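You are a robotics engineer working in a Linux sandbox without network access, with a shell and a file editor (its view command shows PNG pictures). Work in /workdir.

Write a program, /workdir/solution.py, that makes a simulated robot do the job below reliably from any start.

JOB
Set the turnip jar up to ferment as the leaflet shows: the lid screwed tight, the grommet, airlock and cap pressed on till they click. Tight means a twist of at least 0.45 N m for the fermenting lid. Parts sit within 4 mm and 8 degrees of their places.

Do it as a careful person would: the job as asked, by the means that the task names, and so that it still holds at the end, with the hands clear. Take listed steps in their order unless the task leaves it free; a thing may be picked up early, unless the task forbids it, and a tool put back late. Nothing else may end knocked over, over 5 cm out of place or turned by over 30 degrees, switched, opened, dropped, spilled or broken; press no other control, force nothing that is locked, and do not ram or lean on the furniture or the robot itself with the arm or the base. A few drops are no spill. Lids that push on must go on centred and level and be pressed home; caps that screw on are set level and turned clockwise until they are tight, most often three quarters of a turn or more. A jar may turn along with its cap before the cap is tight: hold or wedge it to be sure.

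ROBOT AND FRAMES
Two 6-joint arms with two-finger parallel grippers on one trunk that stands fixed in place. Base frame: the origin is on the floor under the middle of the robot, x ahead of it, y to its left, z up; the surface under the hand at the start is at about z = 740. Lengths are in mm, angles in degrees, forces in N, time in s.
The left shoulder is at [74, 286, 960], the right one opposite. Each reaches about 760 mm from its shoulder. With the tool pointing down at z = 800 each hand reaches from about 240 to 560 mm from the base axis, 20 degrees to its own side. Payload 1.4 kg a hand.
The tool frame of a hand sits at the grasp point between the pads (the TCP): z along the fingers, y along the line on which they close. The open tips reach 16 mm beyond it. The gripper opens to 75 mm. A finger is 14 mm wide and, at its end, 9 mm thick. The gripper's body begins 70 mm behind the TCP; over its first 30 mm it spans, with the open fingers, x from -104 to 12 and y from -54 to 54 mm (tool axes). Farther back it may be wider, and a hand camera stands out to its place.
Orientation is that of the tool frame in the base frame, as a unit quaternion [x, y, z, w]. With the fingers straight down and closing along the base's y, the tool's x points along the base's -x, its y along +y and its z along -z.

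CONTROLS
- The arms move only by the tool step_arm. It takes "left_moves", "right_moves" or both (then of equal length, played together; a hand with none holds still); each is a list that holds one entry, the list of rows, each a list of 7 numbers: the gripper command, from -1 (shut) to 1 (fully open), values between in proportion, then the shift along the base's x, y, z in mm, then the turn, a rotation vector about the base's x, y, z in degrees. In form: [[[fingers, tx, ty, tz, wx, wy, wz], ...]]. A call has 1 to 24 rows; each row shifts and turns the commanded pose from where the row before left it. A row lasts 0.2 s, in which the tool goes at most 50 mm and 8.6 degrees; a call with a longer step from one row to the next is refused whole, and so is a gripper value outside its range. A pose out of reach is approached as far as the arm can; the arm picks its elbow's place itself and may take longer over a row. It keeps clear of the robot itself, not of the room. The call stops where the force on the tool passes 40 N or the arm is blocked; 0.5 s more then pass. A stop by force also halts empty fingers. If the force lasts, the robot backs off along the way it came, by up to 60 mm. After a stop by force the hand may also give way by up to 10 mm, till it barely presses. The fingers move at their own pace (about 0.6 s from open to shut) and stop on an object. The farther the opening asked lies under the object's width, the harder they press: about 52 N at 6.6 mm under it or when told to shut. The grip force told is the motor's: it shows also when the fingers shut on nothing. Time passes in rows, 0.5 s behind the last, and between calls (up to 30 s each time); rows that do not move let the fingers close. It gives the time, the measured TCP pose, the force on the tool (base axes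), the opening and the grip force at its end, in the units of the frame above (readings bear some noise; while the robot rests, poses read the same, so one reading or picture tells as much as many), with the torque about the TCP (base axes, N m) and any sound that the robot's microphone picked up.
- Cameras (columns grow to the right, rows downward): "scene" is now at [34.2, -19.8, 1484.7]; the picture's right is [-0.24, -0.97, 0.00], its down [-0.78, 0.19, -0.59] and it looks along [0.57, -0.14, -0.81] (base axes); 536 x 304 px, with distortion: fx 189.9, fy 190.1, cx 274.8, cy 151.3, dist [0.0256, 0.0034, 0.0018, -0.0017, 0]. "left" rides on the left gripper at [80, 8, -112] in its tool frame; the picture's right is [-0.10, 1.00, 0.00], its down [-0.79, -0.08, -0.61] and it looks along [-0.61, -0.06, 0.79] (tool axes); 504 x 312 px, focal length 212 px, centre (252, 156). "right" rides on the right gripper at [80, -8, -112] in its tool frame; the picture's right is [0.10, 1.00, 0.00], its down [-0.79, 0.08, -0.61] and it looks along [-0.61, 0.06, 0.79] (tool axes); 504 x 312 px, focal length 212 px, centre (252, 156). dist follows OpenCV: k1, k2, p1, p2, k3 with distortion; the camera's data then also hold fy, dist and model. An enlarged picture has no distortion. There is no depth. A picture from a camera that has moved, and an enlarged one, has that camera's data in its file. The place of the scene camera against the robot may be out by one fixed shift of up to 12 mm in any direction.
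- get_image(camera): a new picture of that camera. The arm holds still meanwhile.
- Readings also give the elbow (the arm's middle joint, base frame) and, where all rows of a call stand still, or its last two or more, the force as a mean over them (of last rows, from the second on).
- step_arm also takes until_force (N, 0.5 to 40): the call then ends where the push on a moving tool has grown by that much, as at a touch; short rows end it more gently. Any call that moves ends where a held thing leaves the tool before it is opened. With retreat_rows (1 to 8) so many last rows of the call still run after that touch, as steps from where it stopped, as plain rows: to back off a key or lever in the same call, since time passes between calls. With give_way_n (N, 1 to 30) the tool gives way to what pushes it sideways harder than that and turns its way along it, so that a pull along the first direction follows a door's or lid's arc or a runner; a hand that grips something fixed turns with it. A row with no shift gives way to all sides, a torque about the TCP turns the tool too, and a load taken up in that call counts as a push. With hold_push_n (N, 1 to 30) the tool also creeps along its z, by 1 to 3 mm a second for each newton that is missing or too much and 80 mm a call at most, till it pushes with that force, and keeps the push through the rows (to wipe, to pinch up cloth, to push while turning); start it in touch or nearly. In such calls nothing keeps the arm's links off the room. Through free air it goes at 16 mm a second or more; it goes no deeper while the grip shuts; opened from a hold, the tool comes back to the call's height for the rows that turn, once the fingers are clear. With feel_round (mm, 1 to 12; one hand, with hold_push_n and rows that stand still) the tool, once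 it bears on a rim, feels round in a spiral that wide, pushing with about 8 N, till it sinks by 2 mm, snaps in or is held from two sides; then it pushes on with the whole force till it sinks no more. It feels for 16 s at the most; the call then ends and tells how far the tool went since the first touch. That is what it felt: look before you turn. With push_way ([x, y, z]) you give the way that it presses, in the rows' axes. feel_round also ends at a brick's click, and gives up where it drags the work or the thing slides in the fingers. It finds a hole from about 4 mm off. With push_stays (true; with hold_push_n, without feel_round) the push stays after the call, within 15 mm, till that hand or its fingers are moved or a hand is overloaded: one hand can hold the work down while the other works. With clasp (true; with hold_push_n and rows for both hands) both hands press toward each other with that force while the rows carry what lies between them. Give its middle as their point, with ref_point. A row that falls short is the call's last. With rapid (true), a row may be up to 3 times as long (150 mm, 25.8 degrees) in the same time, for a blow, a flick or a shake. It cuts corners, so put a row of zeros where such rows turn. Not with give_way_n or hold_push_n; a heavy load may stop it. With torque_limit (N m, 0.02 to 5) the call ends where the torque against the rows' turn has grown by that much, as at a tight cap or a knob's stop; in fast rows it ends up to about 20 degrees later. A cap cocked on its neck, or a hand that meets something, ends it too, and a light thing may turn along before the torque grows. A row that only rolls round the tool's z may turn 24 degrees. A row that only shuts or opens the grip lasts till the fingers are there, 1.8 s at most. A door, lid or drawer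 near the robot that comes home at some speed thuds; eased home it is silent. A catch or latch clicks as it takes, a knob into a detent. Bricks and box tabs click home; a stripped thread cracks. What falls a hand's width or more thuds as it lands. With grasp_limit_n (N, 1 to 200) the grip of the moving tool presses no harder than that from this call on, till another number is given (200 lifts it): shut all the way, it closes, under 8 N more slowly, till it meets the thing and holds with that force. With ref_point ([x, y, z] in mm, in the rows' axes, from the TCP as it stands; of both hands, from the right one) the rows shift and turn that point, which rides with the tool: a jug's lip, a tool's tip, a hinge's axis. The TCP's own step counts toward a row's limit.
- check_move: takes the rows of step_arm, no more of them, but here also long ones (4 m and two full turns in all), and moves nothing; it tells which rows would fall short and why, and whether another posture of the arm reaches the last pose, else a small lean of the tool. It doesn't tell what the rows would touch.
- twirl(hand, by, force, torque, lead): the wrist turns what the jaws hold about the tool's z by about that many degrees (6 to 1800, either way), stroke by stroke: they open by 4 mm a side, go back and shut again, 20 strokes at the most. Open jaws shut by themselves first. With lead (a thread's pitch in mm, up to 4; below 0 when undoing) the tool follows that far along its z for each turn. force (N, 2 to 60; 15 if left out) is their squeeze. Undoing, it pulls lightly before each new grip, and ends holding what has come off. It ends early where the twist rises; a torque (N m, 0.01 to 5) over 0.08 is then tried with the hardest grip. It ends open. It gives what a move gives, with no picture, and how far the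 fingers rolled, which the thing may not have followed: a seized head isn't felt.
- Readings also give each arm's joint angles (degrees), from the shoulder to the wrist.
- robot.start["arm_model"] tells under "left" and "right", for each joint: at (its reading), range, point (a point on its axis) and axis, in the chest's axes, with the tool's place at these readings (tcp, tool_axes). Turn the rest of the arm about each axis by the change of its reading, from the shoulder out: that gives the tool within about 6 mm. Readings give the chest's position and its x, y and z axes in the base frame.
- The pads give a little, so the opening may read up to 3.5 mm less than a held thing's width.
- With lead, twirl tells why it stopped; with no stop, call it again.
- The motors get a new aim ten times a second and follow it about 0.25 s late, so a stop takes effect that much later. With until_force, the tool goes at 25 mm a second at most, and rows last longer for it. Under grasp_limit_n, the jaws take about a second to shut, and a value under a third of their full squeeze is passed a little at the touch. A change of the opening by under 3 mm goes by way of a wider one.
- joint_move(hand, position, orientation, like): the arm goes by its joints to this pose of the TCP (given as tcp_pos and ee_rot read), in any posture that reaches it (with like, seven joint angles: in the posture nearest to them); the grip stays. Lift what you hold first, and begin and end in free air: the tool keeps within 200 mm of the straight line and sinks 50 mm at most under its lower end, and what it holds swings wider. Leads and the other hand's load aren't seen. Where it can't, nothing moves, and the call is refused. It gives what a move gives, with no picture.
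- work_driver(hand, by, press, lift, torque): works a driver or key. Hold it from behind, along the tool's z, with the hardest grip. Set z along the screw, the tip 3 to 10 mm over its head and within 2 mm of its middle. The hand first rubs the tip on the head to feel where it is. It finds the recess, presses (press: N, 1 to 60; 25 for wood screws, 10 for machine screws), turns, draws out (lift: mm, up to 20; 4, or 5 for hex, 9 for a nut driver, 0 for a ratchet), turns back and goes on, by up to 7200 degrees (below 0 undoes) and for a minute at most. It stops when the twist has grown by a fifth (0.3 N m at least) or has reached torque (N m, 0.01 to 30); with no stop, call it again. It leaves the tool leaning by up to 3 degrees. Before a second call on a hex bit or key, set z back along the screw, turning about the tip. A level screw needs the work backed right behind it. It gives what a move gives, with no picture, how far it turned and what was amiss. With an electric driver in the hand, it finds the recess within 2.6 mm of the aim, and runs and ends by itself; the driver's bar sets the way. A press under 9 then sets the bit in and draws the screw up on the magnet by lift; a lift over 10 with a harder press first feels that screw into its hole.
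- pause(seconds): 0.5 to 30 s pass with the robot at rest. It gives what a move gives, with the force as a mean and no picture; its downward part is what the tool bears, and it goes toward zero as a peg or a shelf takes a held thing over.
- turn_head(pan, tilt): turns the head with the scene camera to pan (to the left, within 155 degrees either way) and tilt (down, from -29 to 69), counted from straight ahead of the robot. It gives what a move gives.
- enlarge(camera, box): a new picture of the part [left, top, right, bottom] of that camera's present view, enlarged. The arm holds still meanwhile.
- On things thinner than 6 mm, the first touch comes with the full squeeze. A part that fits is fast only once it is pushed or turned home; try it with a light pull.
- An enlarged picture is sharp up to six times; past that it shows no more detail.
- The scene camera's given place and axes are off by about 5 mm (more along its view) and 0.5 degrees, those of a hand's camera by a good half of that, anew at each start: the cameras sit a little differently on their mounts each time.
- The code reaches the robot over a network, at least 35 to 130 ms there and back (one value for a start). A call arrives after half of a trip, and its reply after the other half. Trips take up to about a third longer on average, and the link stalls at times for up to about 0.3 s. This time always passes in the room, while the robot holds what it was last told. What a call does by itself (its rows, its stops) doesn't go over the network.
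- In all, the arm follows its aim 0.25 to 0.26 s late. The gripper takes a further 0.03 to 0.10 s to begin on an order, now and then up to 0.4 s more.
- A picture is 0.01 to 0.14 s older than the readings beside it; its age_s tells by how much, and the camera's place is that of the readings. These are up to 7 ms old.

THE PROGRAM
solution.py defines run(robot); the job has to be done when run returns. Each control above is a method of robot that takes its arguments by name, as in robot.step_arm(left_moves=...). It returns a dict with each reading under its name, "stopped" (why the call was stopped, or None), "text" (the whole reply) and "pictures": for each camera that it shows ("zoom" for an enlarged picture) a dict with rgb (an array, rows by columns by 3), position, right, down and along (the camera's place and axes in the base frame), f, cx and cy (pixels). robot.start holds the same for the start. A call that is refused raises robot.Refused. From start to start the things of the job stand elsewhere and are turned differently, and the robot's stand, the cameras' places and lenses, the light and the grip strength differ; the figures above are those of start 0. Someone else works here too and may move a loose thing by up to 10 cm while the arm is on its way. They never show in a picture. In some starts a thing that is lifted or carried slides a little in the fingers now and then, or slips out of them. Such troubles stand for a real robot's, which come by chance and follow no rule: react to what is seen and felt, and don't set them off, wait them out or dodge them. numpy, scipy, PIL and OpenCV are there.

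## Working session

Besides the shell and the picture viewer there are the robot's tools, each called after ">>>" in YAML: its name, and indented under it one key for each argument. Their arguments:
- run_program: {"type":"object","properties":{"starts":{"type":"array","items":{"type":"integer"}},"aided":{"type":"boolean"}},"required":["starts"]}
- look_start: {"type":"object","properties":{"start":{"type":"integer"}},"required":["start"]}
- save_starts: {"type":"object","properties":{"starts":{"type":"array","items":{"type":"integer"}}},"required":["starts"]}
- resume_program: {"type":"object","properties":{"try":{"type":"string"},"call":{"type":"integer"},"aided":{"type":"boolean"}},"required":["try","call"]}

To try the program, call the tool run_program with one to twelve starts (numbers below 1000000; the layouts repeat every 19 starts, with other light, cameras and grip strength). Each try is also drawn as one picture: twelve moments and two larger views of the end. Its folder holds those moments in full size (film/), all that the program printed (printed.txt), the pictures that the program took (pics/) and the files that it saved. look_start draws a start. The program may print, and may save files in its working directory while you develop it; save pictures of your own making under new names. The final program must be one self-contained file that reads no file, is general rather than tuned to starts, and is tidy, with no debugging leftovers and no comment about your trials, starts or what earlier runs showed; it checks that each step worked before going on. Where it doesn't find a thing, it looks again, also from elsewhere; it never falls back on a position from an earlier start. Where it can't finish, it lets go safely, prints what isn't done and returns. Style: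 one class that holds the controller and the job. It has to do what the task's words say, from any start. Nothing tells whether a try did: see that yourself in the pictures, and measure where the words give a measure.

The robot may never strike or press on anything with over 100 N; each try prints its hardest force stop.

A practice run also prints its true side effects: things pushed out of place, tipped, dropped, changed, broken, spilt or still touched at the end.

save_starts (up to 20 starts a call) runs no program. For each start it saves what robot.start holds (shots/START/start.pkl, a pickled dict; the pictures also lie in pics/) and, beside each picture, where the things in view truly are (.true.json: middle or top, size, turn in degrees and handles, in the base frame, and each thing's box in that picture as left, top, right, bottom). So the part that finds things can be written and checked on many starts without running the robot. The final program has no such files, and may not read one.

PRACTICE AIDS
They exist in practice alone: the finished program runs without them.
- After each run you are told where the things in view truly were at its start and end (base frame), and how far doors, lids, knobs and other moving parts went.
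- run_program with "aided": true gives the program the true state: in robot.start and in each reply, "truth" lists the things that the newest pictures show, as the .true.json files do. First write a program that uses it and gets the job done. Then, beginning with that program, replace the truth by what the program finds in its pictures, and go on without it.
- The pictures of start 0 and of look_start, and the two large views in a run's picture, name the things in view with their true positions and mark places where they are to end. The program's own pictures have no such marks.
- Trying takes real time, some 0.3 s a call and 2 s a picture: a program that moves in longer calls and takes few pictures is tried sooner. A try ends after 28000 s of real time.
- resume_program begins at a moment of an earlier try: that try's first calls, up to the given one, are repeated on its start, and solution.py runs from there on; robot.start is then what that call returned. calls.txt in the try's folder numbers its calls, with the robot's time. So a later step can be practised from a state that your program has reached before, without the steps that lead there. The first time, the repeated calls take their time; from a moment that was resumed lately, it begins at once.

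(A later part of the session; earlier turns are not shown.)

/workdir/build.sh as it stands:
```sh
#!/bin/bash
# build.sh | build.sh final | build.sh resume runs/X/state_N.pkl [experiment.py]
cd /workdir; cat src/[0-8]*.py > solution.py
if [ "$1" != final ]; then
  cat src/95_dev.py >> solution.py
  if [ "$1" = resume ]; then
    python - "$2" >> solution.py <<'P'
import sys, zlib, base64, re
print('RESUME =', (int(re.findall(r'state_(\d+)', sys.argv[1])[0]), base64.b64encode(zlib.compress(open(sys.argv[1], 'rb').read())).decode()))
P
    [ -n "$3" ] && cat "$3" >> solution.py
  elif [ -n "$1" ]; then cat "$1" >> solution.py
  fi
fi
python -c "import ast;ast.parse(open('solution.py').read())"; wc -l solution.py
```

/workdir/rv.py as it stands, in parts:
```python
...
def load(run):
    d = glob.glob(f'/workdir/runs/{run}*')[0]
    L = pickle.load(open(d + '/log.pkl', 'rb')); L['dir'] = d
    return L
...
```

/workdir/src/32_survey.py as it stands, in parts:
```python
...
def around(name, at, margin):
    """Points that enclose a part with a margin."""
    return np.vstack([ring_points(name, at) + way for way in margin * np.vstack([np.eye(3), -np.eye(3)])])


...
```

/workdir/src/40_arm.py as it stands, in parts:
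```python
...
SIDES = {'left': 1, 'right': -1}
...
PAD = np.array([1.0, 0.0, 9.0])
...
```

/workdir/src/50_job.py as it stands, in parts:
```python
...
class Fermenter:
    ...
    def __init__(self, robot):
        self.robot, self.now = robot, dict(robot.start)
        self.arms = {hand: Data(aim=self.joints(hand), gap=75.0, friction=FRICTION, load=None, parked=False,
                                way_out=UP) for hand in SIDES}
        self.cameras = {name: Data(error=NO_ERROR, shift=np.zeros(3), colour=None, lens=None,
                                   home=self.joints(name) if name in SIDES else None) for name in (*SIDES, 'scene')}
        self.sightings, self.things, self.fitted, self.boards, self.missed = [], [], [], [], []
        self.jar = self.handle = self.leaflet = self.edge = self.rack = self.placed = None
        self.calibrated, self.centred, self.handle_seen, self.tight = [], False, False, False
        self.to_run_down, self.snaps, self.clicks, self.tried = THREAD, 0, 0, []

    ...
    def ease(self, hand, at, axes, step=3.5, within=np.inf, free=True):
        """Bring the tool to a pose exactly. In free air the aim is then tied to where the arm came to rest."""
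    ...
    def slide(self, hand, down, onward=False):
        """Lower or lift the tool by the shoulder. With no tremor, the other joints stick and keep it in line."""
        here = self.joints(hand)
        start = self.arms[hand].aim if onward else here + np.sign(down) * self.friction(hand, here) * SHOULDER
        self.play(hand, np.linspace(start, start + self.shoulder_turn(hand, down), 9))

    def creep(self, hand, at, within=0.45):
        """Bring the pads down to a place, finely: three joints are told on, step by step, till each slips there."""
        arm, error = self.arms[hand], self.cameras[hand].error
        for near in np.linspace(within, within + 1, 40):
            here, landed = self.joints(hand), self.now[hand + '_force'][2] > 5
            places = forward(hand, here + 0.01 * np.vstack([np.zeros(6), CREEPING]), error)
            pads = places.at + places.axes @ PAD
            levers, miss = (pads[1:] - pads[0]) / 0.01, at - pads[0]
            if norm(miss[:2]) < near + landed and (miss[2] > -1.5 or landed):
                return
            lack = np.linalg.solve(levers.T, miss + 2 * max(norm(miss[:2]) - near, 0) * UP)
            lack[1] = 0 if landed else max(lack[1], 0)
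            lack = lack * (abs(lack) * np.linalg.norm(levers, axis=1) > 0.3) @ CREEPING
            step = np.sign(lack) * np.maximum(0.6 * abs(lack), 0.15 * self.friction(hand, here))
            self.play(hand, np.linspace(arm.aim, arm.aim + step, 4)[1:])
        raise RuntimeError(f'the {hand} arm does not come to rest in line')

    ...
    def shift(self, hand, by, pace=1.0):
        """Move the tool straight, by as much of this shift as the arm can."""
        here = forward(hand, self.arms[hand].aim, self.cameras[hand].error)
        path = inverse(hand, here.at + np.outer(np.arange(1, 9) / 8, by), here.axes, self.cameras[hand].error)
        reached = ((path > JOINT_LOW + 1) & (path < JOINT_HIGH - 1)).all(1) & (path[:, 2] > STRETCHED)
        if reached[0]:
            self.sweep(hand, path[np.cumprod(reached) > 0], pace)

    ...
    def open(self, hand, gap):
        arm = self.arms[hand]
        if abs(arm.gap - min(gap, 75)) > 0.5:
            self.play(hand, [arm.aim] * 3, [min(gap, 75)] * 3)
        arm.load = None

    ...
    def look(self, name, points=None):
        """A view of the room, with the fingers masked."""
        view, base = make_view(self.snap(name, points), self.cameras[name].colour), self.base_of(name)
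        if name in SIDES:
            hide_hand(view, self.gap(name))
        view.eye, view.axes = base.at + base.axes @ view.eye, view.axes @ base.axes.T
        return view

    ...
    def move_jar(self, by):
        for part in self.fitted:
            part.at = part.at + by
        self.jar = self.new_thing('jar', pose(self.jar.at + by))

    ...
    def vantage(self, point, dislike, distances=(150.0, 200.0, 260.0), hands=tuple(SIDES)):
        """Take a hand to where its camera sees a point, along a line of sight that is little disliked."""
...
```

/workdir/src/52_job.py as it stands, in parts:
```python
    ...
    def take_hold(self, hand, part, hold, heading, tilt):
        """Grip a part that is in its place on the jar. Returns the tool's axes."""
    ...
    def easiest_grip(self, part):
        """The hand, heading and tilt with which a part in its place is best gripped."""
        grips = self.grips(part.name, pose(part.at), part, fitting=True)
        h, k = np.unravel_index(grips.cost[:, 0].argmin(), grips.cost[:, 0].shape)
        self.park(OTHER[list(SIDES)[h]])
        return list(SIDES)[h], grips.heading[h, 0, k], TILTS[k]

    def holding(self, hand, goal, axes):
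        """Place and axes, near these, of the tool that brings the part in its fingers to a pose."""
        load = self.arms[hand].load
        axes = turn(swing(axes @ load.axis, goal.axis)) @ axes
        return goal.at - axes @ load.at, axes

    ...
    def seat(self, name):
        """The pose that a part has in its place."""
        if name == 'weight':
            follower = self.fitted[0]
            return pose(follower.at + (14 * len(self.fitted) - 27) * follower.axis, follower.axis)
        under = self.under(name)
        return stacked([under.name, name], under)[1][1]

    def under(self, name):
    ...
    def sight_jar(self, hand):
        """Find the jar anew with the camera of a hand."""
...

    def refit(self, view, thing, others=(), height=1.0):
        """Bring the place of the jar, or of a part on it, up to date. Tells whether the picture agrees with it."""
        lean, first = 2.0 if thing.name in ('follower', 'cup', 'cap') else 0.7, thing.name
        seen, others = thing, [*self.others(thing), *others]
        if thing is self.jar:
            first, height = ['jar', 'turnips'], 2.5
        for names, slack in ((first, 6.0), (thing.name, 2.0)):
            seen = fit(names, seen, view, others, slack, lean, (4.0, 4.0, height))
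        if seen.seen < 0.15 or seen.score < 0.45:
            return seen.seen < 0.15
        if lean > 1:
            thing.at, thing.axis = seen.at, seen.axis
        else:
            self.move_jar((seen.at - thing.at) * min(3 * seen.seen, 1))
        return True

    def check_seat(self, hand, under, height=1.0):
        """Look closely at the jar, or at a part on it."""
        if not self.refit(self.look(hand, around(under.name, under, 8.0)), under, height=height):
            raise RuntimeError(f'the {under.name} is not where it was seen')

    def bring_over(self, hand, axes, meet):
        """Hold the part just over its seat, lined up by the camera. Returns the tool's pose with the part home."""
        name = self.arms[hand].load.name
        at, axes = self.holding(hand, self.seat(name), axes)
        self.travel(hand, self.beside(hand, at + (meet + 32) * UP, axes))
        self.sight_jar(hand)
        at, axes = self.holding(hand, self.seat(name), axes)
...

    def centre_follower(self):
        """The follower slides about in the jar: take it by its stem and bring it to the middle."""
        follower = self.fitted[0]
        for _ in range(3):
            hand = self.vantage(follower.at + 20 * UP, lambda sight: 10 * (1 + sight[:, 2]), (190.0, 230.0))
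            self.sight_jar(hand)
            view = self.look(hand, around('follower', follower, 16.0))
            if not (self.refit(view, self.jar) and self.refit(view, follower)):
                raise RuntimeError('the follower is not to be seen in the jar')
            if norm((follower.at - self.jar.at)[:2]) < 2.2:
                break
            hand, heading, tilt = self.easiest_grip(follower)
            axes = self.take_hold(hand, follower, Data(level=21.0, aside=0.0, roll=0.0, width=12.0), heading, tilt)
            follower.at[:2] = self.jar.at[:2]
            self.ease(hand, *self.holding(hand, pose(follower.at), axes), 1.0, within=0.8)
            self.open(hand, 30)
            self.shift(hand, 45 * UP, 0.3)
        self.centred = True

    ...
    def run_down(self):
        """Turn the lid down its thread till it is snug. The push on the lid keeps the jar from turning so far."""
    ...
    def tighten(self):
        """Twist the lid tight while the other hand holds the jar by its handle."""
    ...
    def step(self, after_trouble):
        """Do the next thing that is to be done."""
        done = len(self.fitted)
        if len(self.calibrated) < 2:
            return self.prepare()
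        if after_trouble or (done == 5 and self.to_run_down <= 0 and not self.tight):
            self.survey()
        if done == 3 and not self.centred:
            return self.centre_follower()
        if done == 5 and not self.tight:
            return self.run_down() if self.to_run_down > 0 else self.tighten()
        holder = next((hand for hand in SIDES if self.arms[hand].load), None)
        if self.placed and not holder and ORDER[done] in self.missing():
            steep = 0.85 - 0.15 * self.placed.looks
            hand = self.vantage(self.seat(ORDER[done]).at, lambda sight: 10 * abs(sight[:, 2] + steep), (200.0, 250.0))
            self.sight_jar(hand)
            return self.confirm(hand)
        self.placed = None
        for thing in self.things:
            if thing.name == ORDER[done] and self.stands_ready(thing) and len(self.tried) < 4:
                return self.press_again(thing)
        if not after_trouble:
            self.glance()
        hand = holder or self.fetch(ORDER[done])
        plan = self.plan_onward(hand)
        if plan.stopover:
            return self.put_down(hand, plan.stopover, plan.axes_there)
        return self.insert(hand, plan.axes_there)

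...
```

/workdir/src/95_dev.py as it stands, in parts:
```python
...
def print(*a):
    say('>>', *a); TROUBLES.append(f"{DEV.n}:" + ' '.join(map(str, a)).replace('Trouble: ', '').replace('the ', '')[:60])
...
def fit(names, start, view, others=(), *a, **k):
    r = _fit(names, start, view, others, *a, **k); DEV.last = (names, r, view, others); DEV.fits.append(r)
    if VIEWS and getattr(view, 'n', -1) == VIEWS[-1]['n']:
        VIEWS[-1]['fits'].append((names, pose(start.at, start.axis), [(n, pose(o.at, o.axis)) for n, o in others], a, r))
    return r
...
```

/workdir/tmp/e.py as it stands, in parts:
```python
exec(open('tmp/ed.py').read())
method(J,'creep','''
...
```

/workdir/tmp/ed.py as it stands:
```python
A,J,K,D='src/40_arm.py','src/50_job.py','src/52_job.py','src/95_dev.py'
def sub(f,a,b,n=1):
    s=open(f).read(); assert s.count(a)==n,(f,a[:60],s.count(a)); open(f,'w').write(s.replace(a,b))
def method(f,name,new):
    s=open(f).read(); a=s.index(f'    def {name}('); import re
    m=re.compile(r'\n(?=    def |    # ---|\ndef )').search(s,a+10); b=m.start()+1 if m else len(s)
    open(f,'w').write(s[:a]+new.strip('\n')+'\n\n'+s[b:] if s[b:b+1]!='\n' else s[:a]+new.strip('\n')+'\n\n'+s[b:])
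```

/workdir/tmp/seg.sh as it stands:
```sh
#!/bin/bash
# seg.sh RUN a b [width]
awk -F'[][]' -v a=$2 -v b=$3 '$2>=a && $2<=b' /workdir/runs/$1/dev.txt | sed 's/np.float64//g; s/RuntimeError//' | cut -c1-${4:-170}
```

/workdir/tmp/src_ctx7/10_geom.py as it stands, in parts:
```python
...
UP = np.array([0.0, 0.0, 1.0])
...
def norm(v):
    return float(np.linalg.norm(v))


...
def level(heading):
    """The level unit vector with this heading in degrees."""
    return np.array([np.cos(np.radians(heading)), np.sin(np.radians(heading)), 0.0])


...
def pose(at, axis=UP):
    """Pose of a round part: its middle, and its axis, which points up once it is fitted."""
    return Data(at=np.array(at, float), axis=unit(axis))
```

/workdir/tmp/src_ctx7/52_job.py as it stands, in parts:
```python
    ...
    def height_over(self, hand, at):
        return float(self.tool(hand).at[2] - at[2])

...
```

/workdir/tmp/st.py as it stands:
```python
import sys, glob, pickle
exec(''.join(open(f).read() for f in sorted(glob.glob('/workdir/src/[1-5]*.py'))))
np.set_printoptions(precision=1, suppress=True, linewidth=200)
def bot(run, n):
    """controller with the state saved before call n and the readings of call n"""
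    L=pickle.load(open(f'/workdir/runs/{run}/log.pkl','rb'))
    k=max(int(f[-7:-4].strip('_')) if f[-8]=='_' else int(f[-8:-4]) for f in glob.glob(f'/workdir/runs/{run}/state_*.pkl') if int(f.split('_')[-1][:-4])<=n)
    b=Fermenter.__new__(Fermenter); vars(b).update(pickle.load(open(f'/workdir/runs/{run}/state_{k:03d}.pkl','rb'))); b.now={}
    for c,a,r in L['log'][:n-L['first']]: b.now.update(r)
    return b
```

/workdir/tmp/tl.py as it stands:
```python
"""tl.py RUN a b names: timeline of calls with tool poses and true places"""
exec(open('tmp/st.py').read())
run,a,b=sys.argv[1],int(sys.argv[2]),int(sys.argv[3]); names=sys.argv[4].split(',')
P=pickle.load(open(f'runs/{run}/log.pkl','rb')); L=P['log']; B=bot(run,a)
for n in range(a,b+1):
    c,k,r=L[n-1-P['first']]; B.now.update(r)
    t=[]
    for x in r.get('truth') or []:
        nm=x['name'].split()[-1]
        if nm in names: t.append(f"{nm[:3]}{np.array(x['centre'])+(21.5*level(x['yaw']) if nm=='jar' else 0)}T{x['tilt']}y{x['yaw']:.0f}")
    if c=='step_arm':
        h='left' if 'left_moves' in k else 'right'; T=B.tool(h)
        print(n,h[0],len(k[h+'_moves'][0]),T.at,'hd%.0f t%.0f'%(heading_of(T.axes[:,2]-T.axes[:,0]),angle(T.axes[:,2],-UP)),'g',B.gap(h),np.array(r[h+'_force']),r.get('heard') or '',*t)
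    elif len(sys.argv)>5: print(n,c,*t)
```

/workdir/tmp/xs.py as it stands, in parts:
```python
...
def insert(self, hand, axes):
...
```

```bash
cd /workdir && cat > tmp/e1.py <<'EOF'
exec(open('tmp/ed.py').read())
sub(K, """        if name == 'weight':
            inward = (self.jar.at - self.seat(name).at) * [1, 1, 0]
            self.creep(hand, at + axes @ PAD + inward + stop * UP, 1.0)
            if self.height_over(hand, at) > meet - 4.5:
                raise RuntimeError('the weight has come off the stem')
""", """        if name == 'weight' and self.height_over(hand, at) > stop + 2:
            self.slide(hand, self.height_over(hand, at) - stop)
""")
method(K, 'refit', '''
    def refit(self, view, thing, others=(), height=1.0):
        """Bring the place of the jar, or of a part on it, up to date. Tells whether the picture agrees with it."""
        lean, first = 2.0 if thing.name in ('follower', 'cup', 'cap') else 0.7, thing.name
        starts, found, others = [thing.at], [], [*self.others(thing), *others]
        if thing is self.jar:
            first, height = ['jar', 'turnips'], 2.5
        if thing.name == 'follower':
            starts += [np.append(self.jar.at[:2], thing.at[2]) + 7 * level(heading) for heading in range(0, 360, 60)]
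        for start in starts:
            seen = pose(start, thing.axis)
            for names, slack in ((first, 6.0), (thing.name, 2.0)):
                seen = fit(names, seen, view, others, slack, lean, (4.0, 4.0, height))
            found.append(seen)
            if seen.score > 0.7:
                break
        seen = max(found, key=lambda each: each.evidence)
        if seen.seen < 0.15 or seen.score < 0.45:
            return seen.seen < 0.15
        if lean < 1:
            self.move_jar((seen.at - thing.at) * min(3 * seen.seen, 1))
            return True
        for weight in self.fitted[1:3] if thing.name == 'follower' else ():
            weight.at = weight.at + seen.at - thing.at
        thing.at, thing.axis = seen.at, seen.axis
        return True
''')
method(K, 'centre_follower', '''
    def follower_aside(self):
        return norm((self.fitted[0].at - self.jar.at)[:2])

    def centre_follower(self, within):
        """The follower slides about in the jar: take it by its stem and bring it to the middle."""
        follower = self.fitted[0]
        for _ in range(4):
            hand = self.vantage(follower.at + 20 * UP, lambda sight: 10 * (1 + sight[:, 2]), (190.0, 230.0))
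            self.sight_jar(hand)
            view = self.look(hand, around('follower', follower, 16.0))
            if not (self.refit(view, self.jar) and self.refit(view, follower)):
                raise RuntimeError('the follower is not to be seen in the jar')
            if self.follower_aside() < within:
                break
            hand, heading, tilt = self.easiest_grip(follower)
            axes = self.take_hold(hand, follower, Data(level=21.0, aside=0.0, roll=0.0, width=12.0), heading, tilt)
            for part in self.fitted:
                part.at = np.append(self.jar.at[:2], part.at[2])
            self.ease(hand, *self.holding(hand, pose(follower.at), axes), 1.0, within=0.8)
            self.open(hand, 30)
            self.shift(hand, 45 * UP, 0.3)
        self.centred = len(self.fitted)
''')
sub(K, """        if done == 3 and not self.centred:
            return self.centre_follower()
""", """        if self.centred < done <= 3 and (done == 3 or self.follower_aside() > 6 and not self.placed):
            return self.centre_follower(2.2 if done == 3 else 5.0)
""")
sub(J, "self.centred, self.handle_seen, self.tight = [], False, False, False", "self.centred, self.handle_seen, self.tight = [], 0, False, False")
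sub(J, "def creep(self, hand, at, within=0.45):", "def creep(self, hand, at):")
sub(J, "np.linspace(within, within + 1, 40)", "np.linspace(0.45, 1.45, 40)")
EOF
python tmp/e1.py && grep -n "def step" -A28 src/52_job.py | head -40; grep -h -E 'refit follower' runs/04[3-6]*/dev.txt runs/052*/dev.txt | awk '{print $4}' | cut -c3-5 | sort | uniq -c; tmp/seg.sh 055_start95 150 260 160 | grep -E 'step|follower|grasp|gasket'
```

```text
649:    def step(self, after_trouble):
650-        """Do the next thing that is to be done."""
651-        done = len(self.fitted)
652-        if len(self.calibrated) < 2:
653-            return self.prepare()
654-        if after_trouble or (done == 5 and self.to_run_down <= 0 and not self.tight):
655-            self.survey()
656-        if self.centred < done <= 3 and (done == 3 or self.follower_aside() > 6 and not self.placed):
657-            return self.centre_follower(2.2 if done == 3 else 5.0)
658-        if done == 5 and not self.tight:
659-            return self.run_down() if self.to_run_down > 0 else self.tighten()
660-        holder = next((hand for hand in SIDES if self.arms[hand].load), None)
661-        if self.placed and not holder and ORDER[done] in self.missing():
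662-            steep = 0.85 - 0.15 * self.placed.looks
663-            hand = self.vantage(self.seat(ORDER[done]).at, lambda sight: 10 * abs(sight[:, 2] + steep), (200.0, 250.0))
664-            self.sight_jar(hand)
665-            return self.confirm(hand)
666-        self.placed = None
667-        for thing in self.things:
668-            if thing.name == ORDER[done] and self.stands_ready(thing) and len(self.tried) < 4:
669-                return self.press_again(thing)
670-        if not after_trouble:
671-            self.glance()
672-        hand = holder or self.fetch(ORDER[done])
673-        plan = self.plan_onward(hand)
674-        if plan.stopover:
675-            return self.put_down(hand, plan.stopover, plan.axes_there)
676-        return self.insert(hand, plan.axes_there)
677-
      1 0.6
      4 0.7
     21 0.8
     96 0.9
[152] refit follower sc0.90/0.59 [550.4  18.1 865.2] T2.3 err[1.4 2.1 3.2] T0 y-36 [-0.2  1.2]
[155] refit follower sc0.88/0.69 [551.3  19.1 865.2] T2.3 err[2.3 3.1 3.2] T0 y-36 [0.8 2.1]
[166] refit follower sc0.92/0.48 [550.4  17.9 865.2] T2.5 err[1.4 1.9 3.2] T0 y-36 [-0.2  0.9]
[166] --- step 3 gasket 309s cpu50
[169] refit follower sc0.94/0.43 [550.1  17.3 864.8] T2.2 err[1.1 1.3 2.8] T0 y-36 [-1.2  0.6]
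[169] --- step 3 gasket 311s cpu51
[175] inspect gasket sc0.88/1.00 [529.  177.5 760.3] T0.0 err[ 2.   0.5 -0.7] T0 y-89
[175] pick gasket hd-20 left L4 a-40 r0 tilt35 cost-1.0 to hd-40 
[179] inspect gasket sc0.92/0.97 [528.7 178.1 760.4] T0.0 err[ 1.7  1.1 -0.6] T0 y-89
[182] grasp gasket gap 9.7 [-0.4 -0.2  1.6] [-0.4, 0.4, 0.1]
[203] confirm gasket sc0.94/1.00 off [-0.4  0.4 -0.7] [551.3  18.2 889.5] T1.2 err[1.3 1.2 1.5] T0 y-109
[203] --- step 4 lid 391s cpu57
[216] grasp lid gap 50.9 [ 0.2 -0.8 -0.1] [-1.9, 0.3, 0.4]
[220] sight gasket sc0.91/0.69 [552.8  16.8 886.8] T0.8 err[ 2.8 -0.2 -1.2] T0 y-109
[234] --- step 5 grommet 457s cpu61
[240] grasp lid gap 51.1 [-0.1  1.3  1.9] [7.7, 2.1, 0.0]
[253] grasp lid gap 51.0 [ 0.9  1.4 -2. ] [2.4, 2.1, 0.2]
```

```bash
cd /workdir && cat > tmp/e1.py <<'EOF'
exec(open('tmp/ed.py').read())
sub(K, """        if self.centred < done <= 3 and (done == 3 or self.follower_aside() > 6 and not self.placed):
            return self.centre_follower(2.2 if done == 3 else 5.0)
        if done == 5 and not self.tight:
            return self.run_down() if self.to_run_down > 0 else self.tighten()
        holder = next((hand for hand in SIDES if self.arms[hand].load), None)
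""", """        if done == 5 and not self.tight:
            return self.run_down() if self.to_run_down > 0 else self.tighten()
        holder = next((hand for hand in SIDES if self.arms[hand].load), None)
        if self.centred < done <= 3 and not (holder or self.placed) and (done == 3 or self.follower_aside() > 6):
            return self.centre_follower(2.2 if done == 3 else 5.0)
""")
EOF
python tmp/e1.py && ./build.sh && cat > tmp/t1.py <<'EOF'
import sys; sys.path.insert(0, '.')
import rv, pickle, numpy as np
exec(open('tmp/st.py').read())
L = rv.load('055_start104')
for n, st in ((166, 124), (183, 169), (186, 183)):
    B = bot('055_start104', st); v = rv.view(L, n)
    f = B.fitted[0]; was = f.at.copy()
    print(n, was, B.refit(v, f), f.at, B.jar.at, [w.at for w in B.fitted[1:]])
EOF
python tmp/t1.py 2>&1 | tail -5
```

```text
2569 solution.py
166 [442.4  22.3 864.2] True [434.5  12.  865.1] [436.6  14.6 815.5] [array([434.6,  12.3, 852.1])]
183 [438.   25.2 865.1] True [435.4  10.6 865.2] [433.   14.9 815.6] [array([436.3,   8.4, 851.5])]
186 [437.6  23.1 866.4] True [437.8  12.8 864.8] [432.6  12.8 816.9] [array([438.7,  10.5, 851.1]), array([437.8,  12.8, 865.8])]
```

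>>> run_program:
  starts: [99,103,104,109]
  aided: true

```text
start 99: the program ran to its end; ended at 1433 s after 687 calls; force stops 0; side effects: none; picture: runs/056_start99/film.png
truly, at the start (base frame, mm): turnip jar middle [580.0, -63.0, 815.0], turned -151.0 degrees; pickle follower middle [424.0, 5.0, 768.0], turned 157.0 degrees; stoneware weight middle [471.0, 290.0, 753.0], turned 128.0 degrees; stoneware weight middle [482.0, 105.0, 755.0], turned 101.0 degrees; jar gasket middle [590.0, 109.0, 761.0], turned -89.0 degrees; airlock bell middle [369.0, -266.0, 751.0], turned 87.0 degrees; fermenting lid middle [571.0, -266.0, 766.0], turned 3.0 degrees; lid grommet middle [378.0, -320.0, 750.0], turned -98.0 degrees; airlock cup middle [444.0, -209.0, 782.0], turned -38.0 degrees; airlock cap middle [540.0, -465.0, 747.0], turned -172.0 degrees; grey fermenting board middle [525.0, -288.0, 754.0], turned -90.0 degrees; white fermenting board middle [534.0, 163.0, 748.0], turned -89.0 degrees
truly, at the end (base frame, mm): turnip jar middle [565.0, -74.0, 815.0], turned 59.0 degrees; pickle follower middle [575.0, -53.0, 862.0], turned -15.0 degrees; stoneware weight middle [575.0, -54.0, 863.0], turned -93.0 degrees; stoneware weight middle [575.0, -53.0, 849.0], turned -70.0 degrees; jar gasket middle [576.0, -56.0, 888.0], turned 88.0 degrees; airlock bell middle [577.0, -56.0, 951.0], turned 135.0 degrees; fermenting lid middle [576.0, -56.0, 895.0], turned 37.0 degrees; lid grommet middle [576.0, -56.0, 914.0], turned -69.0 degrees; airlock cup middle [576.0, -56.0, 940.0], turned -28.0 degrees; airlock cap middle [576.0, -56.0, 973.0], turned -122.0 degrees; grey fermenting board middle [525.0, -288.0, 754.0], turned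 -90.0 degrees
154:weight does not go in | 687:The jar is set up.

start 103: the program ran to its end; ended at 1484 s after 717 calls; force stops 0; side effects: none; picture: runs/056_start103/film.png
truly, at the start (base frame, mm): turnip jar middle [597.0, 12.0, 815.0], turned 0.0 degrees; pickle follower middle [361.0, 26.0, 764.0], turned -19.0 degrees; stoneware weight middle [483.0, 246.0, 755.0], turned -136.0 degrees; stoneware weight middle [365.0, 209.0, 747.0], turned 95.0 degrees; jar gasket middle [581.0, 160.0, 761.0], turned -90.0 degrees; airlock bell middle [527.0, -121.0, 757.0], turned -34.0 degrees; fermenting lid middle [569.0, -232.0, 766.0], turned 156.0 degrees; lid grommet middle [398.0, -67.0, 750.0], turned -17.0 degrees; airlock cup middle [379.0, -207.0, 774.0], turned 42.0 degrees; airlock cap middle [534.0, -371.0, 755.0], turned 44.0 degrees; white fermenting board middle [526.0, 215.0, 748.0], turned -90.0 degrees; grey fermenting board middle [526.0, -255.0, 754.0], turned -90.0 degrees
truly, at the end (base frame, mm): turnip jar middle [587.0, 18.0, 815.0], turned -26.0 degrees; pickle follower middle [601.0, 7.0, 862.0], turned -36.0 degrees; stoneware weight middle [601.0, 7.0, 849.0], turned 169.0 degrees; stoneware weight middle [601.0, 7.0, 863.0], turned 69.0 degrees; jar gasket middle [606.0, 9.0, 888.0], turned -135.0 degrees; airlock bell middle [605.0, 9.0, 952.0], turned 17.0 degrees; fermenting lid middle [606.0, 9.0, 895.0], turned -56.0 degrees; lid grommet middle [606.0, 9.0, 915.0], turned -5.0 degrees; airlock cup middle [606.0, 9.0, 941.0], turned 95.0 degrees; airlock cap middle [606.0, 9.0, 975.0], turned 54.0 degrees; grey fermenting board middle [526.0, -255.0, 754.0], turned -90.0 degrees
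88:follower is not to be seen in its place | 108:weight is not where it was seen | 149:weight is not to be seen in its place | 598:right arm does not reach there | 611:right arm does not reach there | 717:Not done: a joint of airlock, which has sprung open

start 104: the program ran to its end; ended at 1477 s after 668 calls; force stops 1, the hardest at 40 N; side effects: none; picture: runs/056_start104/film.png
truly, at the start (base frame, mm): turnip jar middle [433.0, 38.0, 815.0], turned -89.0 degrees; pickle follower middle [521.0, 350.0, 772.0], turned -7.0 degrees; stoneware weight middle [268.0, 322.0, 747.0], turned -108.0 degrees; stoneware weight middle [297.0, 61.0, 747.0], turned -176.0 degrees; jar gasket middle [481.0, 210.0, 761.0], turned -90.0 degrees; airlock bell middle [523.0, 36.0, 757.0], turned 1.0 degrees; fermenting lid middle [421.0, -228.0, 766.0], turned -104.0 degrees; lid grommet middle [360.0, -40.0, 750.0], turned 145.0 degrees; airlock cup middle [274.0, -265.0, 774.0], turned -78.0 degrees; airlock cap middle [530.0, -43.0, 747.0], turned -98.0 degrees; grey fermenting board middle [426.0, -205.0, 754.0], turned -90.0 degrees; white fermenting board middle [426.0, 265.0, 748.0], turned -90.0 degrees
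truly, at the end (base frame, mm): turnip jar middle [432.0, 38.0, 815.0], turned -93.0 degrees; pickle follower middle [428.0, 18.0, 862.0], turned -53.0 degrees; jar gasket middle [431.0, 17.0, 888.0], turned -124.0 degrees; airlock bell middle [430.0, 17.0, 951.0], turned 69.0 degrees; fermenting lid middle [430.0, 17.0, 895.0], turned 105.0 degrees; airlock cup middle [430.0, 17.0, 940.0], turned -108.0 degrees; airlock cap middle [431.0, 17.0, 973.0], turned -148.0 degrees; white fermenting board middle [426.0, 265.0, 748.0], turned -90.0 degrees; grey fermenting board middle [426.0, -205.0, 754.0], turned -90.0 degrees
57:follower is not where it was seen | 171:weight does not go in | 198:weight does not go in | 430:right arm stopped: stopped in row 11 (right hand): force on  | 668:The jar is set up.

start 109: the program ran to its end; ended at 1220 s after 571 calls; force stops 0; side effects: none; picture: runs/056_start109/film.png
truly, at the start (base frame, mm): turnip jar middle [488.0, 85.0, 815.0], turned 163.0 degrees; pickle follower middle [342.0, 304.0, 772.0], turned 26.0 degrees; stoneware weight middle [475.0, 397.0, 755.0], turned -166.0 degrees; stoneware weight middle [369.0, 477.0, 754.0], turned 140.0 degrees; jar gasket middle [502.0, 280.0, 761.0], turned -97.0 degrees; airlock bell middle [316.0, -265.0, 750.0], turned 91.0 degrees; fermenting lid middle [590.0, -275.0, 763.0], turned 11.0 degrees; lid grommet middle [340.0, 86.0, 750.0], turned -109.0 degrees; airlock cup middle [354.0, -18.0, 774.0], turned 115.0 degrees; airlock cap middle [314.0, -179.0, 747.0], turned -137.0 degrees; grey fermenting board middle [476.0, -155.0, 754.0], turned -90.0 degrees; white fermenting board middle [454.0, 341.0, 748.0], turned -97.0 degrees
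truly, at the end (base frame, mm): turnip jar middle [482.0, 98.0, 815.0], turned 110.0 degrees; pickle follower middle [477.0, 120.0, 862.0], turned -45.0 degrees; stoneware weight middle [477.0, 119.0, 849.0], turned 103.0 degrees; stoneware weight middle [478.0, 119.0, 863.0], turned -33.0 degrees; jar gasket middle [475.0, 118.0, 888.0], turned -174.0 degrees; airlock bell middle [474.0, 118.0, 951.0], turned -95.0 degrees; fermenting lid middle [475.0, 118.0, 895.0], turned -178.0 degrees; lid grommet middle [475.0, 118.0, 914.0], turned -99.0 degrees; airlock cup middle [475.0, 118.0, 940.0], turned 136.0 degrees; airlock cap middle [475.0, 118.0, 973.0], turned -147.0 degrees; white fermenting board middle [454.0, 341.0, 748.0], turned -97.0 degrees
504:fingers do not get down to cap | 571:The jar is set up.
```

```bash
cd /workdir; tmp/seg.sh 056_start103 520 720 170 | grep -v -E 'inspect|onward|closed end|sight lid|survey|vantage' | cut -c1-150; cat > tmp/fo.py <<'EOF'
import sys, glob, pickle, re, numpy as np
np.set_printoptions(precision=1, suppress=True)
for d in sys.argv[1:]:
    P = pickle.load(open(d + '/log.pkl', 'rb')); L = P['log']; out = []; last = None
    steps = {}
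    for l in open(d + '/dev.txt'):
        m = re.match(r'\[(\d+)\] (--- step (\d) (\w+)|stroke|handle gap)', l)
        if m: steps[int(m.group(1))] = (m.group(4) or m.group(2))[:3]
    f = j = None; on = False
    for n, (c, k, r) in enumerate(L, 1 + P['first']):
        for x in r.get('truth') or []:
            if x['name'].endswith('follower'): f = np.array(x['centre'][:2])
            if x['name'].endswith(' jar'): a = np.radians(x['yaw']); j = np.array(x['centre'][:2]) + 21.5 * np.array([np.cos(a), np.sin(a)])
        if n in steps:
            on |= steps[n] == 'gas'
            if on: out.append('%s%.1f' % (steps[n][0], np.linalg.norm(f - j)))
    print(d[5:], ' '.join(o for k, o in enumerate(out) if k == 0 or o != out[k - 1]), 'END %.1f' % np.linalg.norm(f - j))
EOF
python tmp/fo.py runs/056* runs/055_start95 runs/052* runs/046*
```

```text
[521] refit lid sc0.94/0.36 [604.5  10.9 894.6] T0.6 err[-1.5  1.9 -0.4] T0 y-56 
[521] confirm grommet sc0.93/0.86 off [-0.1  0.3 -0.3] [604.4  11.1 913. ] T0.1 err[-1.6  2.1 -1. ] T0 y-6
[521] --- step 6 cup 1098s cpu119
[527] pick cup hd-80 left L6 a0 r0 tilt55 cost-0.3 to hd-30 
[536] grasp cup gap 34.8 [-0.7 -1.1 -0.3] [-0.6, 0.5, -0.8]
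[538] load sc0.74/0.66 n1 gap 34.8 [ 7.6 -0.5  5.4] phi52 [ 372.1 -204.2  817.5] T2.3 err[-3.9  0.8  3.5] T1 y43
[544] load sc0.75/0.64 n1 gap 34.8 [ 8.4 -0.2  5.2] phi53 [602.8  14.6 963.4] T1.1 err[-2.2  3.6 -0.6] T3 y93
[545] refit lid sc0.80/0.49 [604.4  11.  894.3] T0.3 err[-1.6  2.  -0.7] T0 y-56 
[550]   lean 3.0 2.5 [ 0.7  1.6 -9.7] [5.3, -3.1, 1.3] [604.9  12.8 946. ] T1.4 err[-2.1  4.8 -2. ] T3 y93
[550] enter True [0.7 1.6 6.7] 19.0
[567]   creep 11 from [-0.2 -0.1  4.8] to [-0.5 -0.2 -7.3] lowest -7.3
[568]   slide 5.5 tips [-0.1  1.   3. ] [-1.6, 2.4, 0.4] true [ 0.  0. 46.]
[572] HEARD snap [-4.5, 2.9, 2.0]
[573] press_home cup high6.7 clicks 2 [('gro', 914.0, 0), ('cup', 940.0, 0)]
[575] refit lid sc0.00/0.00 [604.4  11.  894.3] T0.0 err[-1.6  2.  -0.7] T0 y-56 
[575] confirm cup sc0.83/0.58 off [ 1.9  1.  -1.1] [606.3  12.  938.2] T1.7 err[ 0.3  3.  -1.8] T0 y94
[575] --- step 7 bell 1204s cpu124
[583] pick bell hd10 right L13 a0 r0 tilt50 cost0.4 to hd30 
[590] grasp bell gap 19.6 [ 0.7 -0.1  0.1] [-0.2, 0.3, 0.0]
[592] load sc0.88/0.69 n1 gap 19.6 [11.2  0.2 16.8] phi49 [ 526.1 -122.5  804.6] T1.8 err[-2.9 -1.5 -0.4] T0 y-35
[597] load sc0.83/0.70 n6 gap 19.6 [11.3  0.3 16.9] phi50 [604.    5.5 985.6] T2.6 err[ 0.  -1.5  1.6] T4 y-15
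[598] refit cup sc0.77/0.79 [606.6   7.7 941.1] T2.7 err[ 0.6 -1.3  1.1] T0 y94 
[598] RAISE step ('the right arm does not reach there') sc0.77/0.79
[598] >> Trouble: the right arm does not reach there
[599] --- step 7 bell 1258s cpu133
[600] HEARD pop, pop [1.9, 0.4, 3.2]
[611] RAISE step ('the right arm does not reach there') sc0.88/0.89
[611] >> Trouble: the right arm does not reach there
[613] --- step 7 bell 1278s cpu136
[625] load sc0.92/0.69 n1 gap 19.6 [10.8  0.5 16.2] phi50 [356.3  -4.7 783.3] T1.5 err[-5.7  0.3  3.3] T2 y5
[629] --- step 7 bell 1315s cpu150
[635] pick bell hd-40 left L13 a0 r0 tilt55 cost-0.3 to hd-30 
[642] grasp bell gap 19.9 [ 0.3 -0.3 -1. ] [0.3, -0.6, -0.8]
[644] load sc0.92/0.70 n1 gap 19.9 [12.  -0.6 14. ] phi56 [363.9   2.9 804.9] T0.3 err[-5.1  0.9  0.9] T0 y5
[649] load sc0.87/0.69 n1 gap 19.9 [11.7 -0.8 13.8] phi56 [606.8  13.4 998.1] T3.1 err[-1.2  2.4  0.1] T3 y15
[650] refit cup sc0.77/0.65 [605.1  10.9 940.1] T1.8 err[-0.9  1.9 -0.9] T0 y94 
[666]   creep 15 from [ 0.2 -0.5  9.9] to [-0.4 -0.5 -5. ] lowest -5.6
[667]   slide 15.6 bell [ 0.1 -0.6 25.2] [-1.8, 0.8, 0.8] true [ 0. -2. 37.]
[671] refit cup sc0.81/0.48 [605.9  10.8 939.1] T1.9 err[-0.1  1.8 -1.9] T0 y94 
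[671] confirm bell sc0.75/0.54 off [ 0.2 -1.2 -0.2] [605.8   9.8 950.4] T0.8 err[-0.2  1.8 -1.6] T0 y15
[671] --- step 8 cap 1391s cpu156
[677] pick cap hd20 right L2 a0 r0 tilt50 cost1.1 to hd30 
[684] grasp cap gap 40.9 [1.  0.3 0.4] [0.3, 0.5, 0.5]
[686] load sc0.84/0.70 n1 gap 40.9 [4.9 0.5 6.4] phi50 [ 527.4 -373.8  800. ] T1.0 err[-6.6 -3.8  1. ] T1 y44
[690] HEARD snap [-0.2, 0.6, 0.2]
[691] load sc0.88/0.68 n1 gap 40.9 [3.5 0.2 8.5] phi50 [608.    8.2 995.9] T2.7 err[-1.  -1.8  0.9] T3 y54
[692] refit cup sc0.75/0.89 [605.8   7.8 941.2] T1.8 err[-0.2 -1.2  0.2] T0 y95 
[694] across ['sc0.86/0.52', 'sc0.68/0.96'] miss [-0. -0. -0.] rel [ 2.8  1.3 22.1] true [ 3.  1. 54.]
[704]   creep 8 from [ 0.3  0.3 10.5] to [-0.2 -0.4 -4.5] lowest -4.5
[705]   slide 8.5 cap [0.8 0.6 1. ] [-4.9, -3.9, 0.1] true [ 0.  1. 34.]
[709] refit cup sc0.99/0.12 [604.9   7.2 941.2] T1.7 err[-1.1 -1.8  0.2] T0 y95 
[709] confirm cap sc0.89/1.00 off [0.7 0.3 1.4] [605.7   7.4 974.9] T0.7 err[-0.3 -1.6 -0.1] T0 y54
[717] >> Not done: a joint of the airlock, which has sprung open
[717] END cpu161
056_start103 g6.8 g6.1 l4.7 g5.6 s5.8 s4.8 s5.5 s4.8 g4.8 h5.8 s4.6 g4.6 c4.6 b4.6 b5.6 c5.6 END 5.6
056_start104 g2.3 l2.3 g1.5 s1.5 s2.4 s2.3 g2.3 h2.4 s1.9 g1.9 c1.9 b1.9 c3.2 END 3.2
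056_start109 g0.5 l0.5 g0.5 s0.5 s0.8 s0.7 s1.5 g1.5 h2.7 s3.8 g3.0 c3.0 b3.0 c3.0 END 3.0
056_start99 g4.2 g4.8 l4.8 g4.8 s4.4 s4.3 s3.6 s3.5 g3.5 s3.2 g3.2 s2.4 g2.4 h2.8 s2.8 g2.8 c2.8 b2.8 c2.8 END 2.8
055_start95 g1.1 l1.1 g1.1 s0.9 s1.0 s1.1 s1.9 s1.2 g1.2 h1.8 s1.6 g1.6 c1.4 b2.4 c2.4 END 2.4
052_start76 g2.1 l2.1 g2.1 s2.1 s2.7 s2.2 s1.8 g1.8 h1.7 s2.4 g2.4 c2.4 b2.4 c2.4 END 2.4
052_start80  END 10.5
052_start84 g2.7 g5.2 l5.2 g5.2 s5.2 s5.1 s4.1 s4.9 s4.8 s5.3 s4.0 s3.8 g3.8 h3.8 s4.5 g4.5 c4.5 b4.9 c4.9 END 4.9
052_start94 g1.1 l1.1 g2.1 s1.1 s1.8 g1.8 s1.1 g1.1 h0.1 s1.2 g1.2 c1.2 b1.2 c1.2 END 1.2
046_start57 g3.4 l3.4 g3.2 s2.8 s3.1 s2.3 s2.5 s3.3 s2.5 g2.5 h2.6 s2.9 g2.9 c2.9 b2.9 c2.9 END 2.9
046_start60 g2.5 l2.5 g2.5 s2.5 s1.6 s1.2 g1.2 s0.4 g0.4 h1.1 s2.2 g2.2 c2.2 b2.2 c2.2 END 2.2
046_start62 g0.6 l0.6 g2.0 s1.4 s0.6 s1.1 g1.1 h0.5 s0.5 g0.5 c0.5 b0.5 c0.5 END 0.5
046_start63 g1.8 l1.8 g0.4 s1.3 s2.3 s2.6 s1.7 g1.7 h1.5 s1.7 g1.7 c1.7 b1.7 c1.7 END 1.7
```

```bash
cd /workdir && python tmp/tl.py 056_start103 592 601 bell,cup | cut -c1-150; python - <<'EOF'
import pickle
L = pickle.load(open('runs/056_start103/log.pkl', 'rb'))['log']
for n in range(593, 601): print(n, L[n-1][0], L[n-1][2]['right_joint angles'])
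EOF
sed -n 1,135p src/40_arm.py
```

```text
593 r 17 [ 529.4 -132.5 1042.6] hd30 t49 g 19.6 [-2.4  0.  -1.5]  bel[ 533. -126. 1023.]T1y-15 cup[606.   9. 940.]T0y94
595 r 21 [ 600.4    3.7 1032.5] hd30 t49 g 19.6 [-1.  -1.1 -0.6]  bel[ 604.    7. 1011.]T1y-15 cup[606.   9. 940.]T0y94
596 r 15 [ 600.3    2.8 1006. ] hd30 t47 g 19.6 [4.2 3.  0.5]  bel[604.   7. 984.]T4y-15 cup[606.   9. 940.]T0y94
599 r 3 [ 600.2    2.9 1006.1] hd30 t47 g 19.6 [ 1.7  0.9 -0.3]  bel[604.   7. 984.]T4y-15 cup[606.   9. 940.]T0y94
600 r 24 [ 294.2 -375.8 1115.7] hd-10 t36 g 19.6 [1.9 0.4 3.2] pop, pop bel[ 292. -372. 1094.]T15y-56 cup[606.   9. 941.]T0y94
601 r 3 [ 288.2 -376.  1114. ] hd-10 t35 g 19.6 [0.  0.1 0.5]  bel[ 286. -372. 1092.]T15y-56 cup[606.   9. 941.]T0y94
593 step_arm [17.6, 16.1, 0.0, 83.0, 30.9, 80.9, -6.6]


# ---------------------------------------------------------------- the arms

SIDES = {'left': 1, 'right': -1}
OTHER = {'left': 'right', 'right': 'left'}
JOINT_LOW = np.array([-148.0, -88.0, 2.0, -88.0, 2.0, -118.0])
JOINT_HIGH = np.array([173.0, 118.0, 175.0, 88.0, 178.0, 118.0])
STRETCHED = 24.0
STIFFNESS = np.array([74.0, 74.0, 74.0, 9.4, 9.4, 9.4])
FRICTION = np.array([0.4, 1.5, 1.15, 1.05, 0.75, 0.8])
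SHAKE = np.array([1, 1, -1, 1, 1, 1])
SHOULDER = np.array([0, 1, 0, 0, 0, 0])
CREEPING = np.eye(6)[[0, 1, 3]]
FINGERS_DOWN = np.diag([-1.0, 1.0, -1.0])
PAD = np.array([1.0, 0.0, 9.0])
TIP = 9.0

# A camera's error: six joint offsets (degrees), a shift of its base (mm) and a twist of its mount (degrees).
NO_ERROR = np.zeros(12)
HAND_ERROR = np.array([0.7, 0.7, 0.9, 3.0, 2.0, 2.0, 5.0, 5.0, 5.0, 0.35, 0.35, 0.35])
SCENE_ERROR = np.array([1.0, 1.0, 1.0, 1.0, 1.0, 1.0, 9.0, 9.0, 9.0, 0.6, 0.6, 0.6])


def about(k, degrees):
    """Rotation matrices about the k-th coordinate axis."""
    a, i, j = np.radians(degrees), (k + 1) % 3, (k + 2) % 3
    matrix = np.zeros(np.shape(a) + (3, 3))
    matrix[..., k, k] = 1
    matrix[..., i, i] = matrix[..., j, j] = np.cos(a)
    matrix[..., j, i], matrix[..., i, j] = np.sin(a), -np.sin(a)
    return matrix


def tool(heading, tilt):
    """Axes of a tool that leans outward from straight down, with its camera underneath."""
    return about(2, heading) @ about(1, -np.asarray(tilt)) @ FINGERS_DOWN


def forward(hand, joints, error=NO_ERROR):
    """Where the elbow, the wrist, the wrist's motor and the tool are at these joint readings."""
    side, q = SIDES[hand], np.moveaxis(np.asarray(joints) + error[:6], -1, 0)
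    yaw = about(2, -side * q[0])
    elbow = error[6:9] + [60, 300 * side, 960] + yaw @ [20, 0, 0] + yaw @ about(1, q[1]) @ [0, 0, 264]
    wrist = elbow + yaw @ about(1, q[1] + q[2] - 90) @ [245, 0, 60]
    pitch = yaw @ about(1, q[1] + q[2] + q[3] - 180)
    axes = pitch @ about(0, side * (q[4] - 90)) @ about(2, side * q[5]) @ FINGERS_DOWN
    return Data(elbow=elbow, wrist=wrist, motor=wrist + pitch @ [60, 0, -74],
                at=wrist + pitch @ [0, 0, -74] + axes @ [44, 0, 166.3], axes=axes @ turn(error[9:]))


def inverse(hand, at, axes, error=NO_ERROR):
    """Joint readings that put the tool there; not a number where it is too far."""
    side, axes = SIDES[hand], axes @ turn(-error[9:])
    x, y, z = np.moveaxis(at - axes @ [44, 0, 166.3] - error[6:9] - [60, 300 * side, 960], -1, 0)
    yaw = np.degrees(np.arctan2(y, x))
    rest = about(2, -yaw) @ axes @ FINGERS_DOWN
    pitch = np.degrees(np.arctan2(rest[..., 0, 2], rest[..., 2, 2]))
    roll = -np.degrees(np.arcsin(np.clip(rest[..., 1, 2], -1, 1)))
    rest = about(0, -roll) @ about(1, -pitch) @ rest
    spin = np.degrees(np.arctan2(rest[..., 1, 0], rest[..., 0, 0]))
    out, up = np.hypot(x, y) - 20 + 74 * np.sin(np.radians(pitch)), z + 74 * np.cos(np.radians(pitch))
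    upper, fore, span = 264.0, np.hypot(245, 60), np.hypot(out, up)
    with np.errstate(invalid='ignore'):
        shoulder = 90 - np.degrees(np.arctan2(up, out) + np.arccos((upper**2 + span**2 - fore**2) / (2 * upper * span)))
        elbow = 180 + np.degrees(np.arctan2(60, 245) - np.arccos((upper**2 + fore**2 - span**2) / (2 * upper * fore)))
    joints = [-side * yaw, shoulder, elbow, wrap(pitch - shoulder - elbow + 180), 90 + side * roll, side * spin]
    return np.stack(joints, -1) - error[:6]


def strain(joints):
    """How awkward a posture is: near a joint's end, twisted or stretched. Infinite where it can't be held."""
    room = np.minimum(joints - JOINT_LOW, JOINT_HIGH - joints).min(-1)
    cost = 2 * ramp(room, 18, 4) ** 2 + 3 * ramp(joints[..., 2], 60, STRETCHED) ** 2
    cost = cost + 0.5 * ((joints[..., 4] - 90) / 45) ** 2 + 0.4 * (joints[..., 5] / 70) ** 2
    return np.where((room > 4) & (joints[..., 2] > STRETCHED), cost, np.inf)


def lean_on(hand, joints, error, point, force, torque=(0, 0, 0)):
    """By how much the soft joints must be told to go on, so that a point of the tool pushes and twists so."""
    here, moved = forward(hand, joints, error), forward(hand, joints + 0.01 * np.eye(6), error)
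    shifts = moved.at + moved.axes @ point - here.at - here.axes @ point
    work = shifts / 1000 @ force + np.radians(turn_of(moved.axes @ here.axes.T)) @ torque
    return np.degrees(work / np.radians(0.01) / STIFFNESS)


def hand_balls(gap):
    """Balls (x, y, z, radius) that cover a hand, in its tool frame: four for the tips, the fingers, then the rest."""
    finger = [(3, 4.5, 11.5, 4.5), (-3, 4.5, 11.5, 4.5), (2, 4, -3, 6), (-14, 3, -4, 5), (0, 7, -22, 8),
              (-24, 6, -23, 7), (-5, 13, -45, 13), (-36, 11, -47, 12), (-5, 14, -64, 15), (-45, 13, -66, 14),
              (-85, 12, -70, 13)]
    balls = [(x, side * (gap / 2 + y), z, radius) for x, y, z, radius in finger for side in (-1, 1)]
    balls += [(x, y, -84, 19) for x in (-86, -46, -6) for y in (-38, 0, 38)]
    balls += [(-44, 0, z, 40) for z in (-122, -166, -205, -240)]
    return np.array(balls + [(82, 0, -114, 22), (50, 0, -128, 10), (20, 0, -140, 10)], float)


def block(at, half, axes=np.eye(3)):
    """An obstacle: a box with three half sizes, or a cylinder with its radius and half height."""
    return Data(at=np.array(at, float), half=np.array(half, float), axes=axes)


def blocks_of(name, at):
    """Cylinders that cover a part."""
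    section, cuts = SHAPES[name].section, {'follower': [-20.0], 'lid': [2.0], 'jar': [54.0]}.get(name, [])
    heights = [section[:, 1].min(), *cuts, section[:, 1].max()]
    return [block(at.at + at.axis * (low + high) / 2, (section[section[:, 1] >= low, 0].max(), (high - low) / 2),
                  frame(at.axis)) for low, high in zip(heights, heights[1:])]


def arm_blocks(place):
    """Boxes that cover a hand with some room to spare, and cylinders that cover its motor and its forearm."""
    boxes = (((-20, 0, -28), (38, 45, 45)), ((-45, 0, -85), (69, 68, 28)), ((-44, 0, -170), (52, 52, 80)),
             ((55, 0, -122), (58, 30, 32)))
    forearm = block((place.wrist + place.elbow) / 2, (48, 135), frame(place.elbow - place.wrist))
    return ([block(place.at + place.axes @ middle, half, place.axes) for middle, half in boxes]
            + [block(place.motor, (48, 48), place.axes), forearm])


def handle_block(jar, heading):
    return block(jar.at + 72 * level(heading) - 8 * UP, (25, 10, 39), about(2, heading))


def distance_to(blocks, points):
    least = np.full(points.shape[:-1], 500.0, np.float32)
    flat = points.reshape(-1, 3)
    low, high = flat.min(0), flat.max(0)
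    for each in blocks:
        if norm(each.at - np.clip(each.at, low, high)) < norm(each.half) + 90:
            local = abs(np.float32(points - each.at) @ np.float32(each.axes))
            sizes = [local[..., 0], local[..., 1]] if len(each.half) == 3 else [np.hypot(local[..., 0], local[..., 1])]
            beyond = [size - half for size, half in zip([*sizes, local[..., 2]], np.float32(each.half))]
            outside = np.sqrt(sum(np.maximum(part, 0) ** 2 for part in beyond))
            least = np.minimum(least, outside + np.minimum(np.maximum.reduce(beyond), 0))
    return leastTraceback (most recent call last):
  File "<stdin>", line 3, in <module>
KeyError: 'right_joint angles'
```

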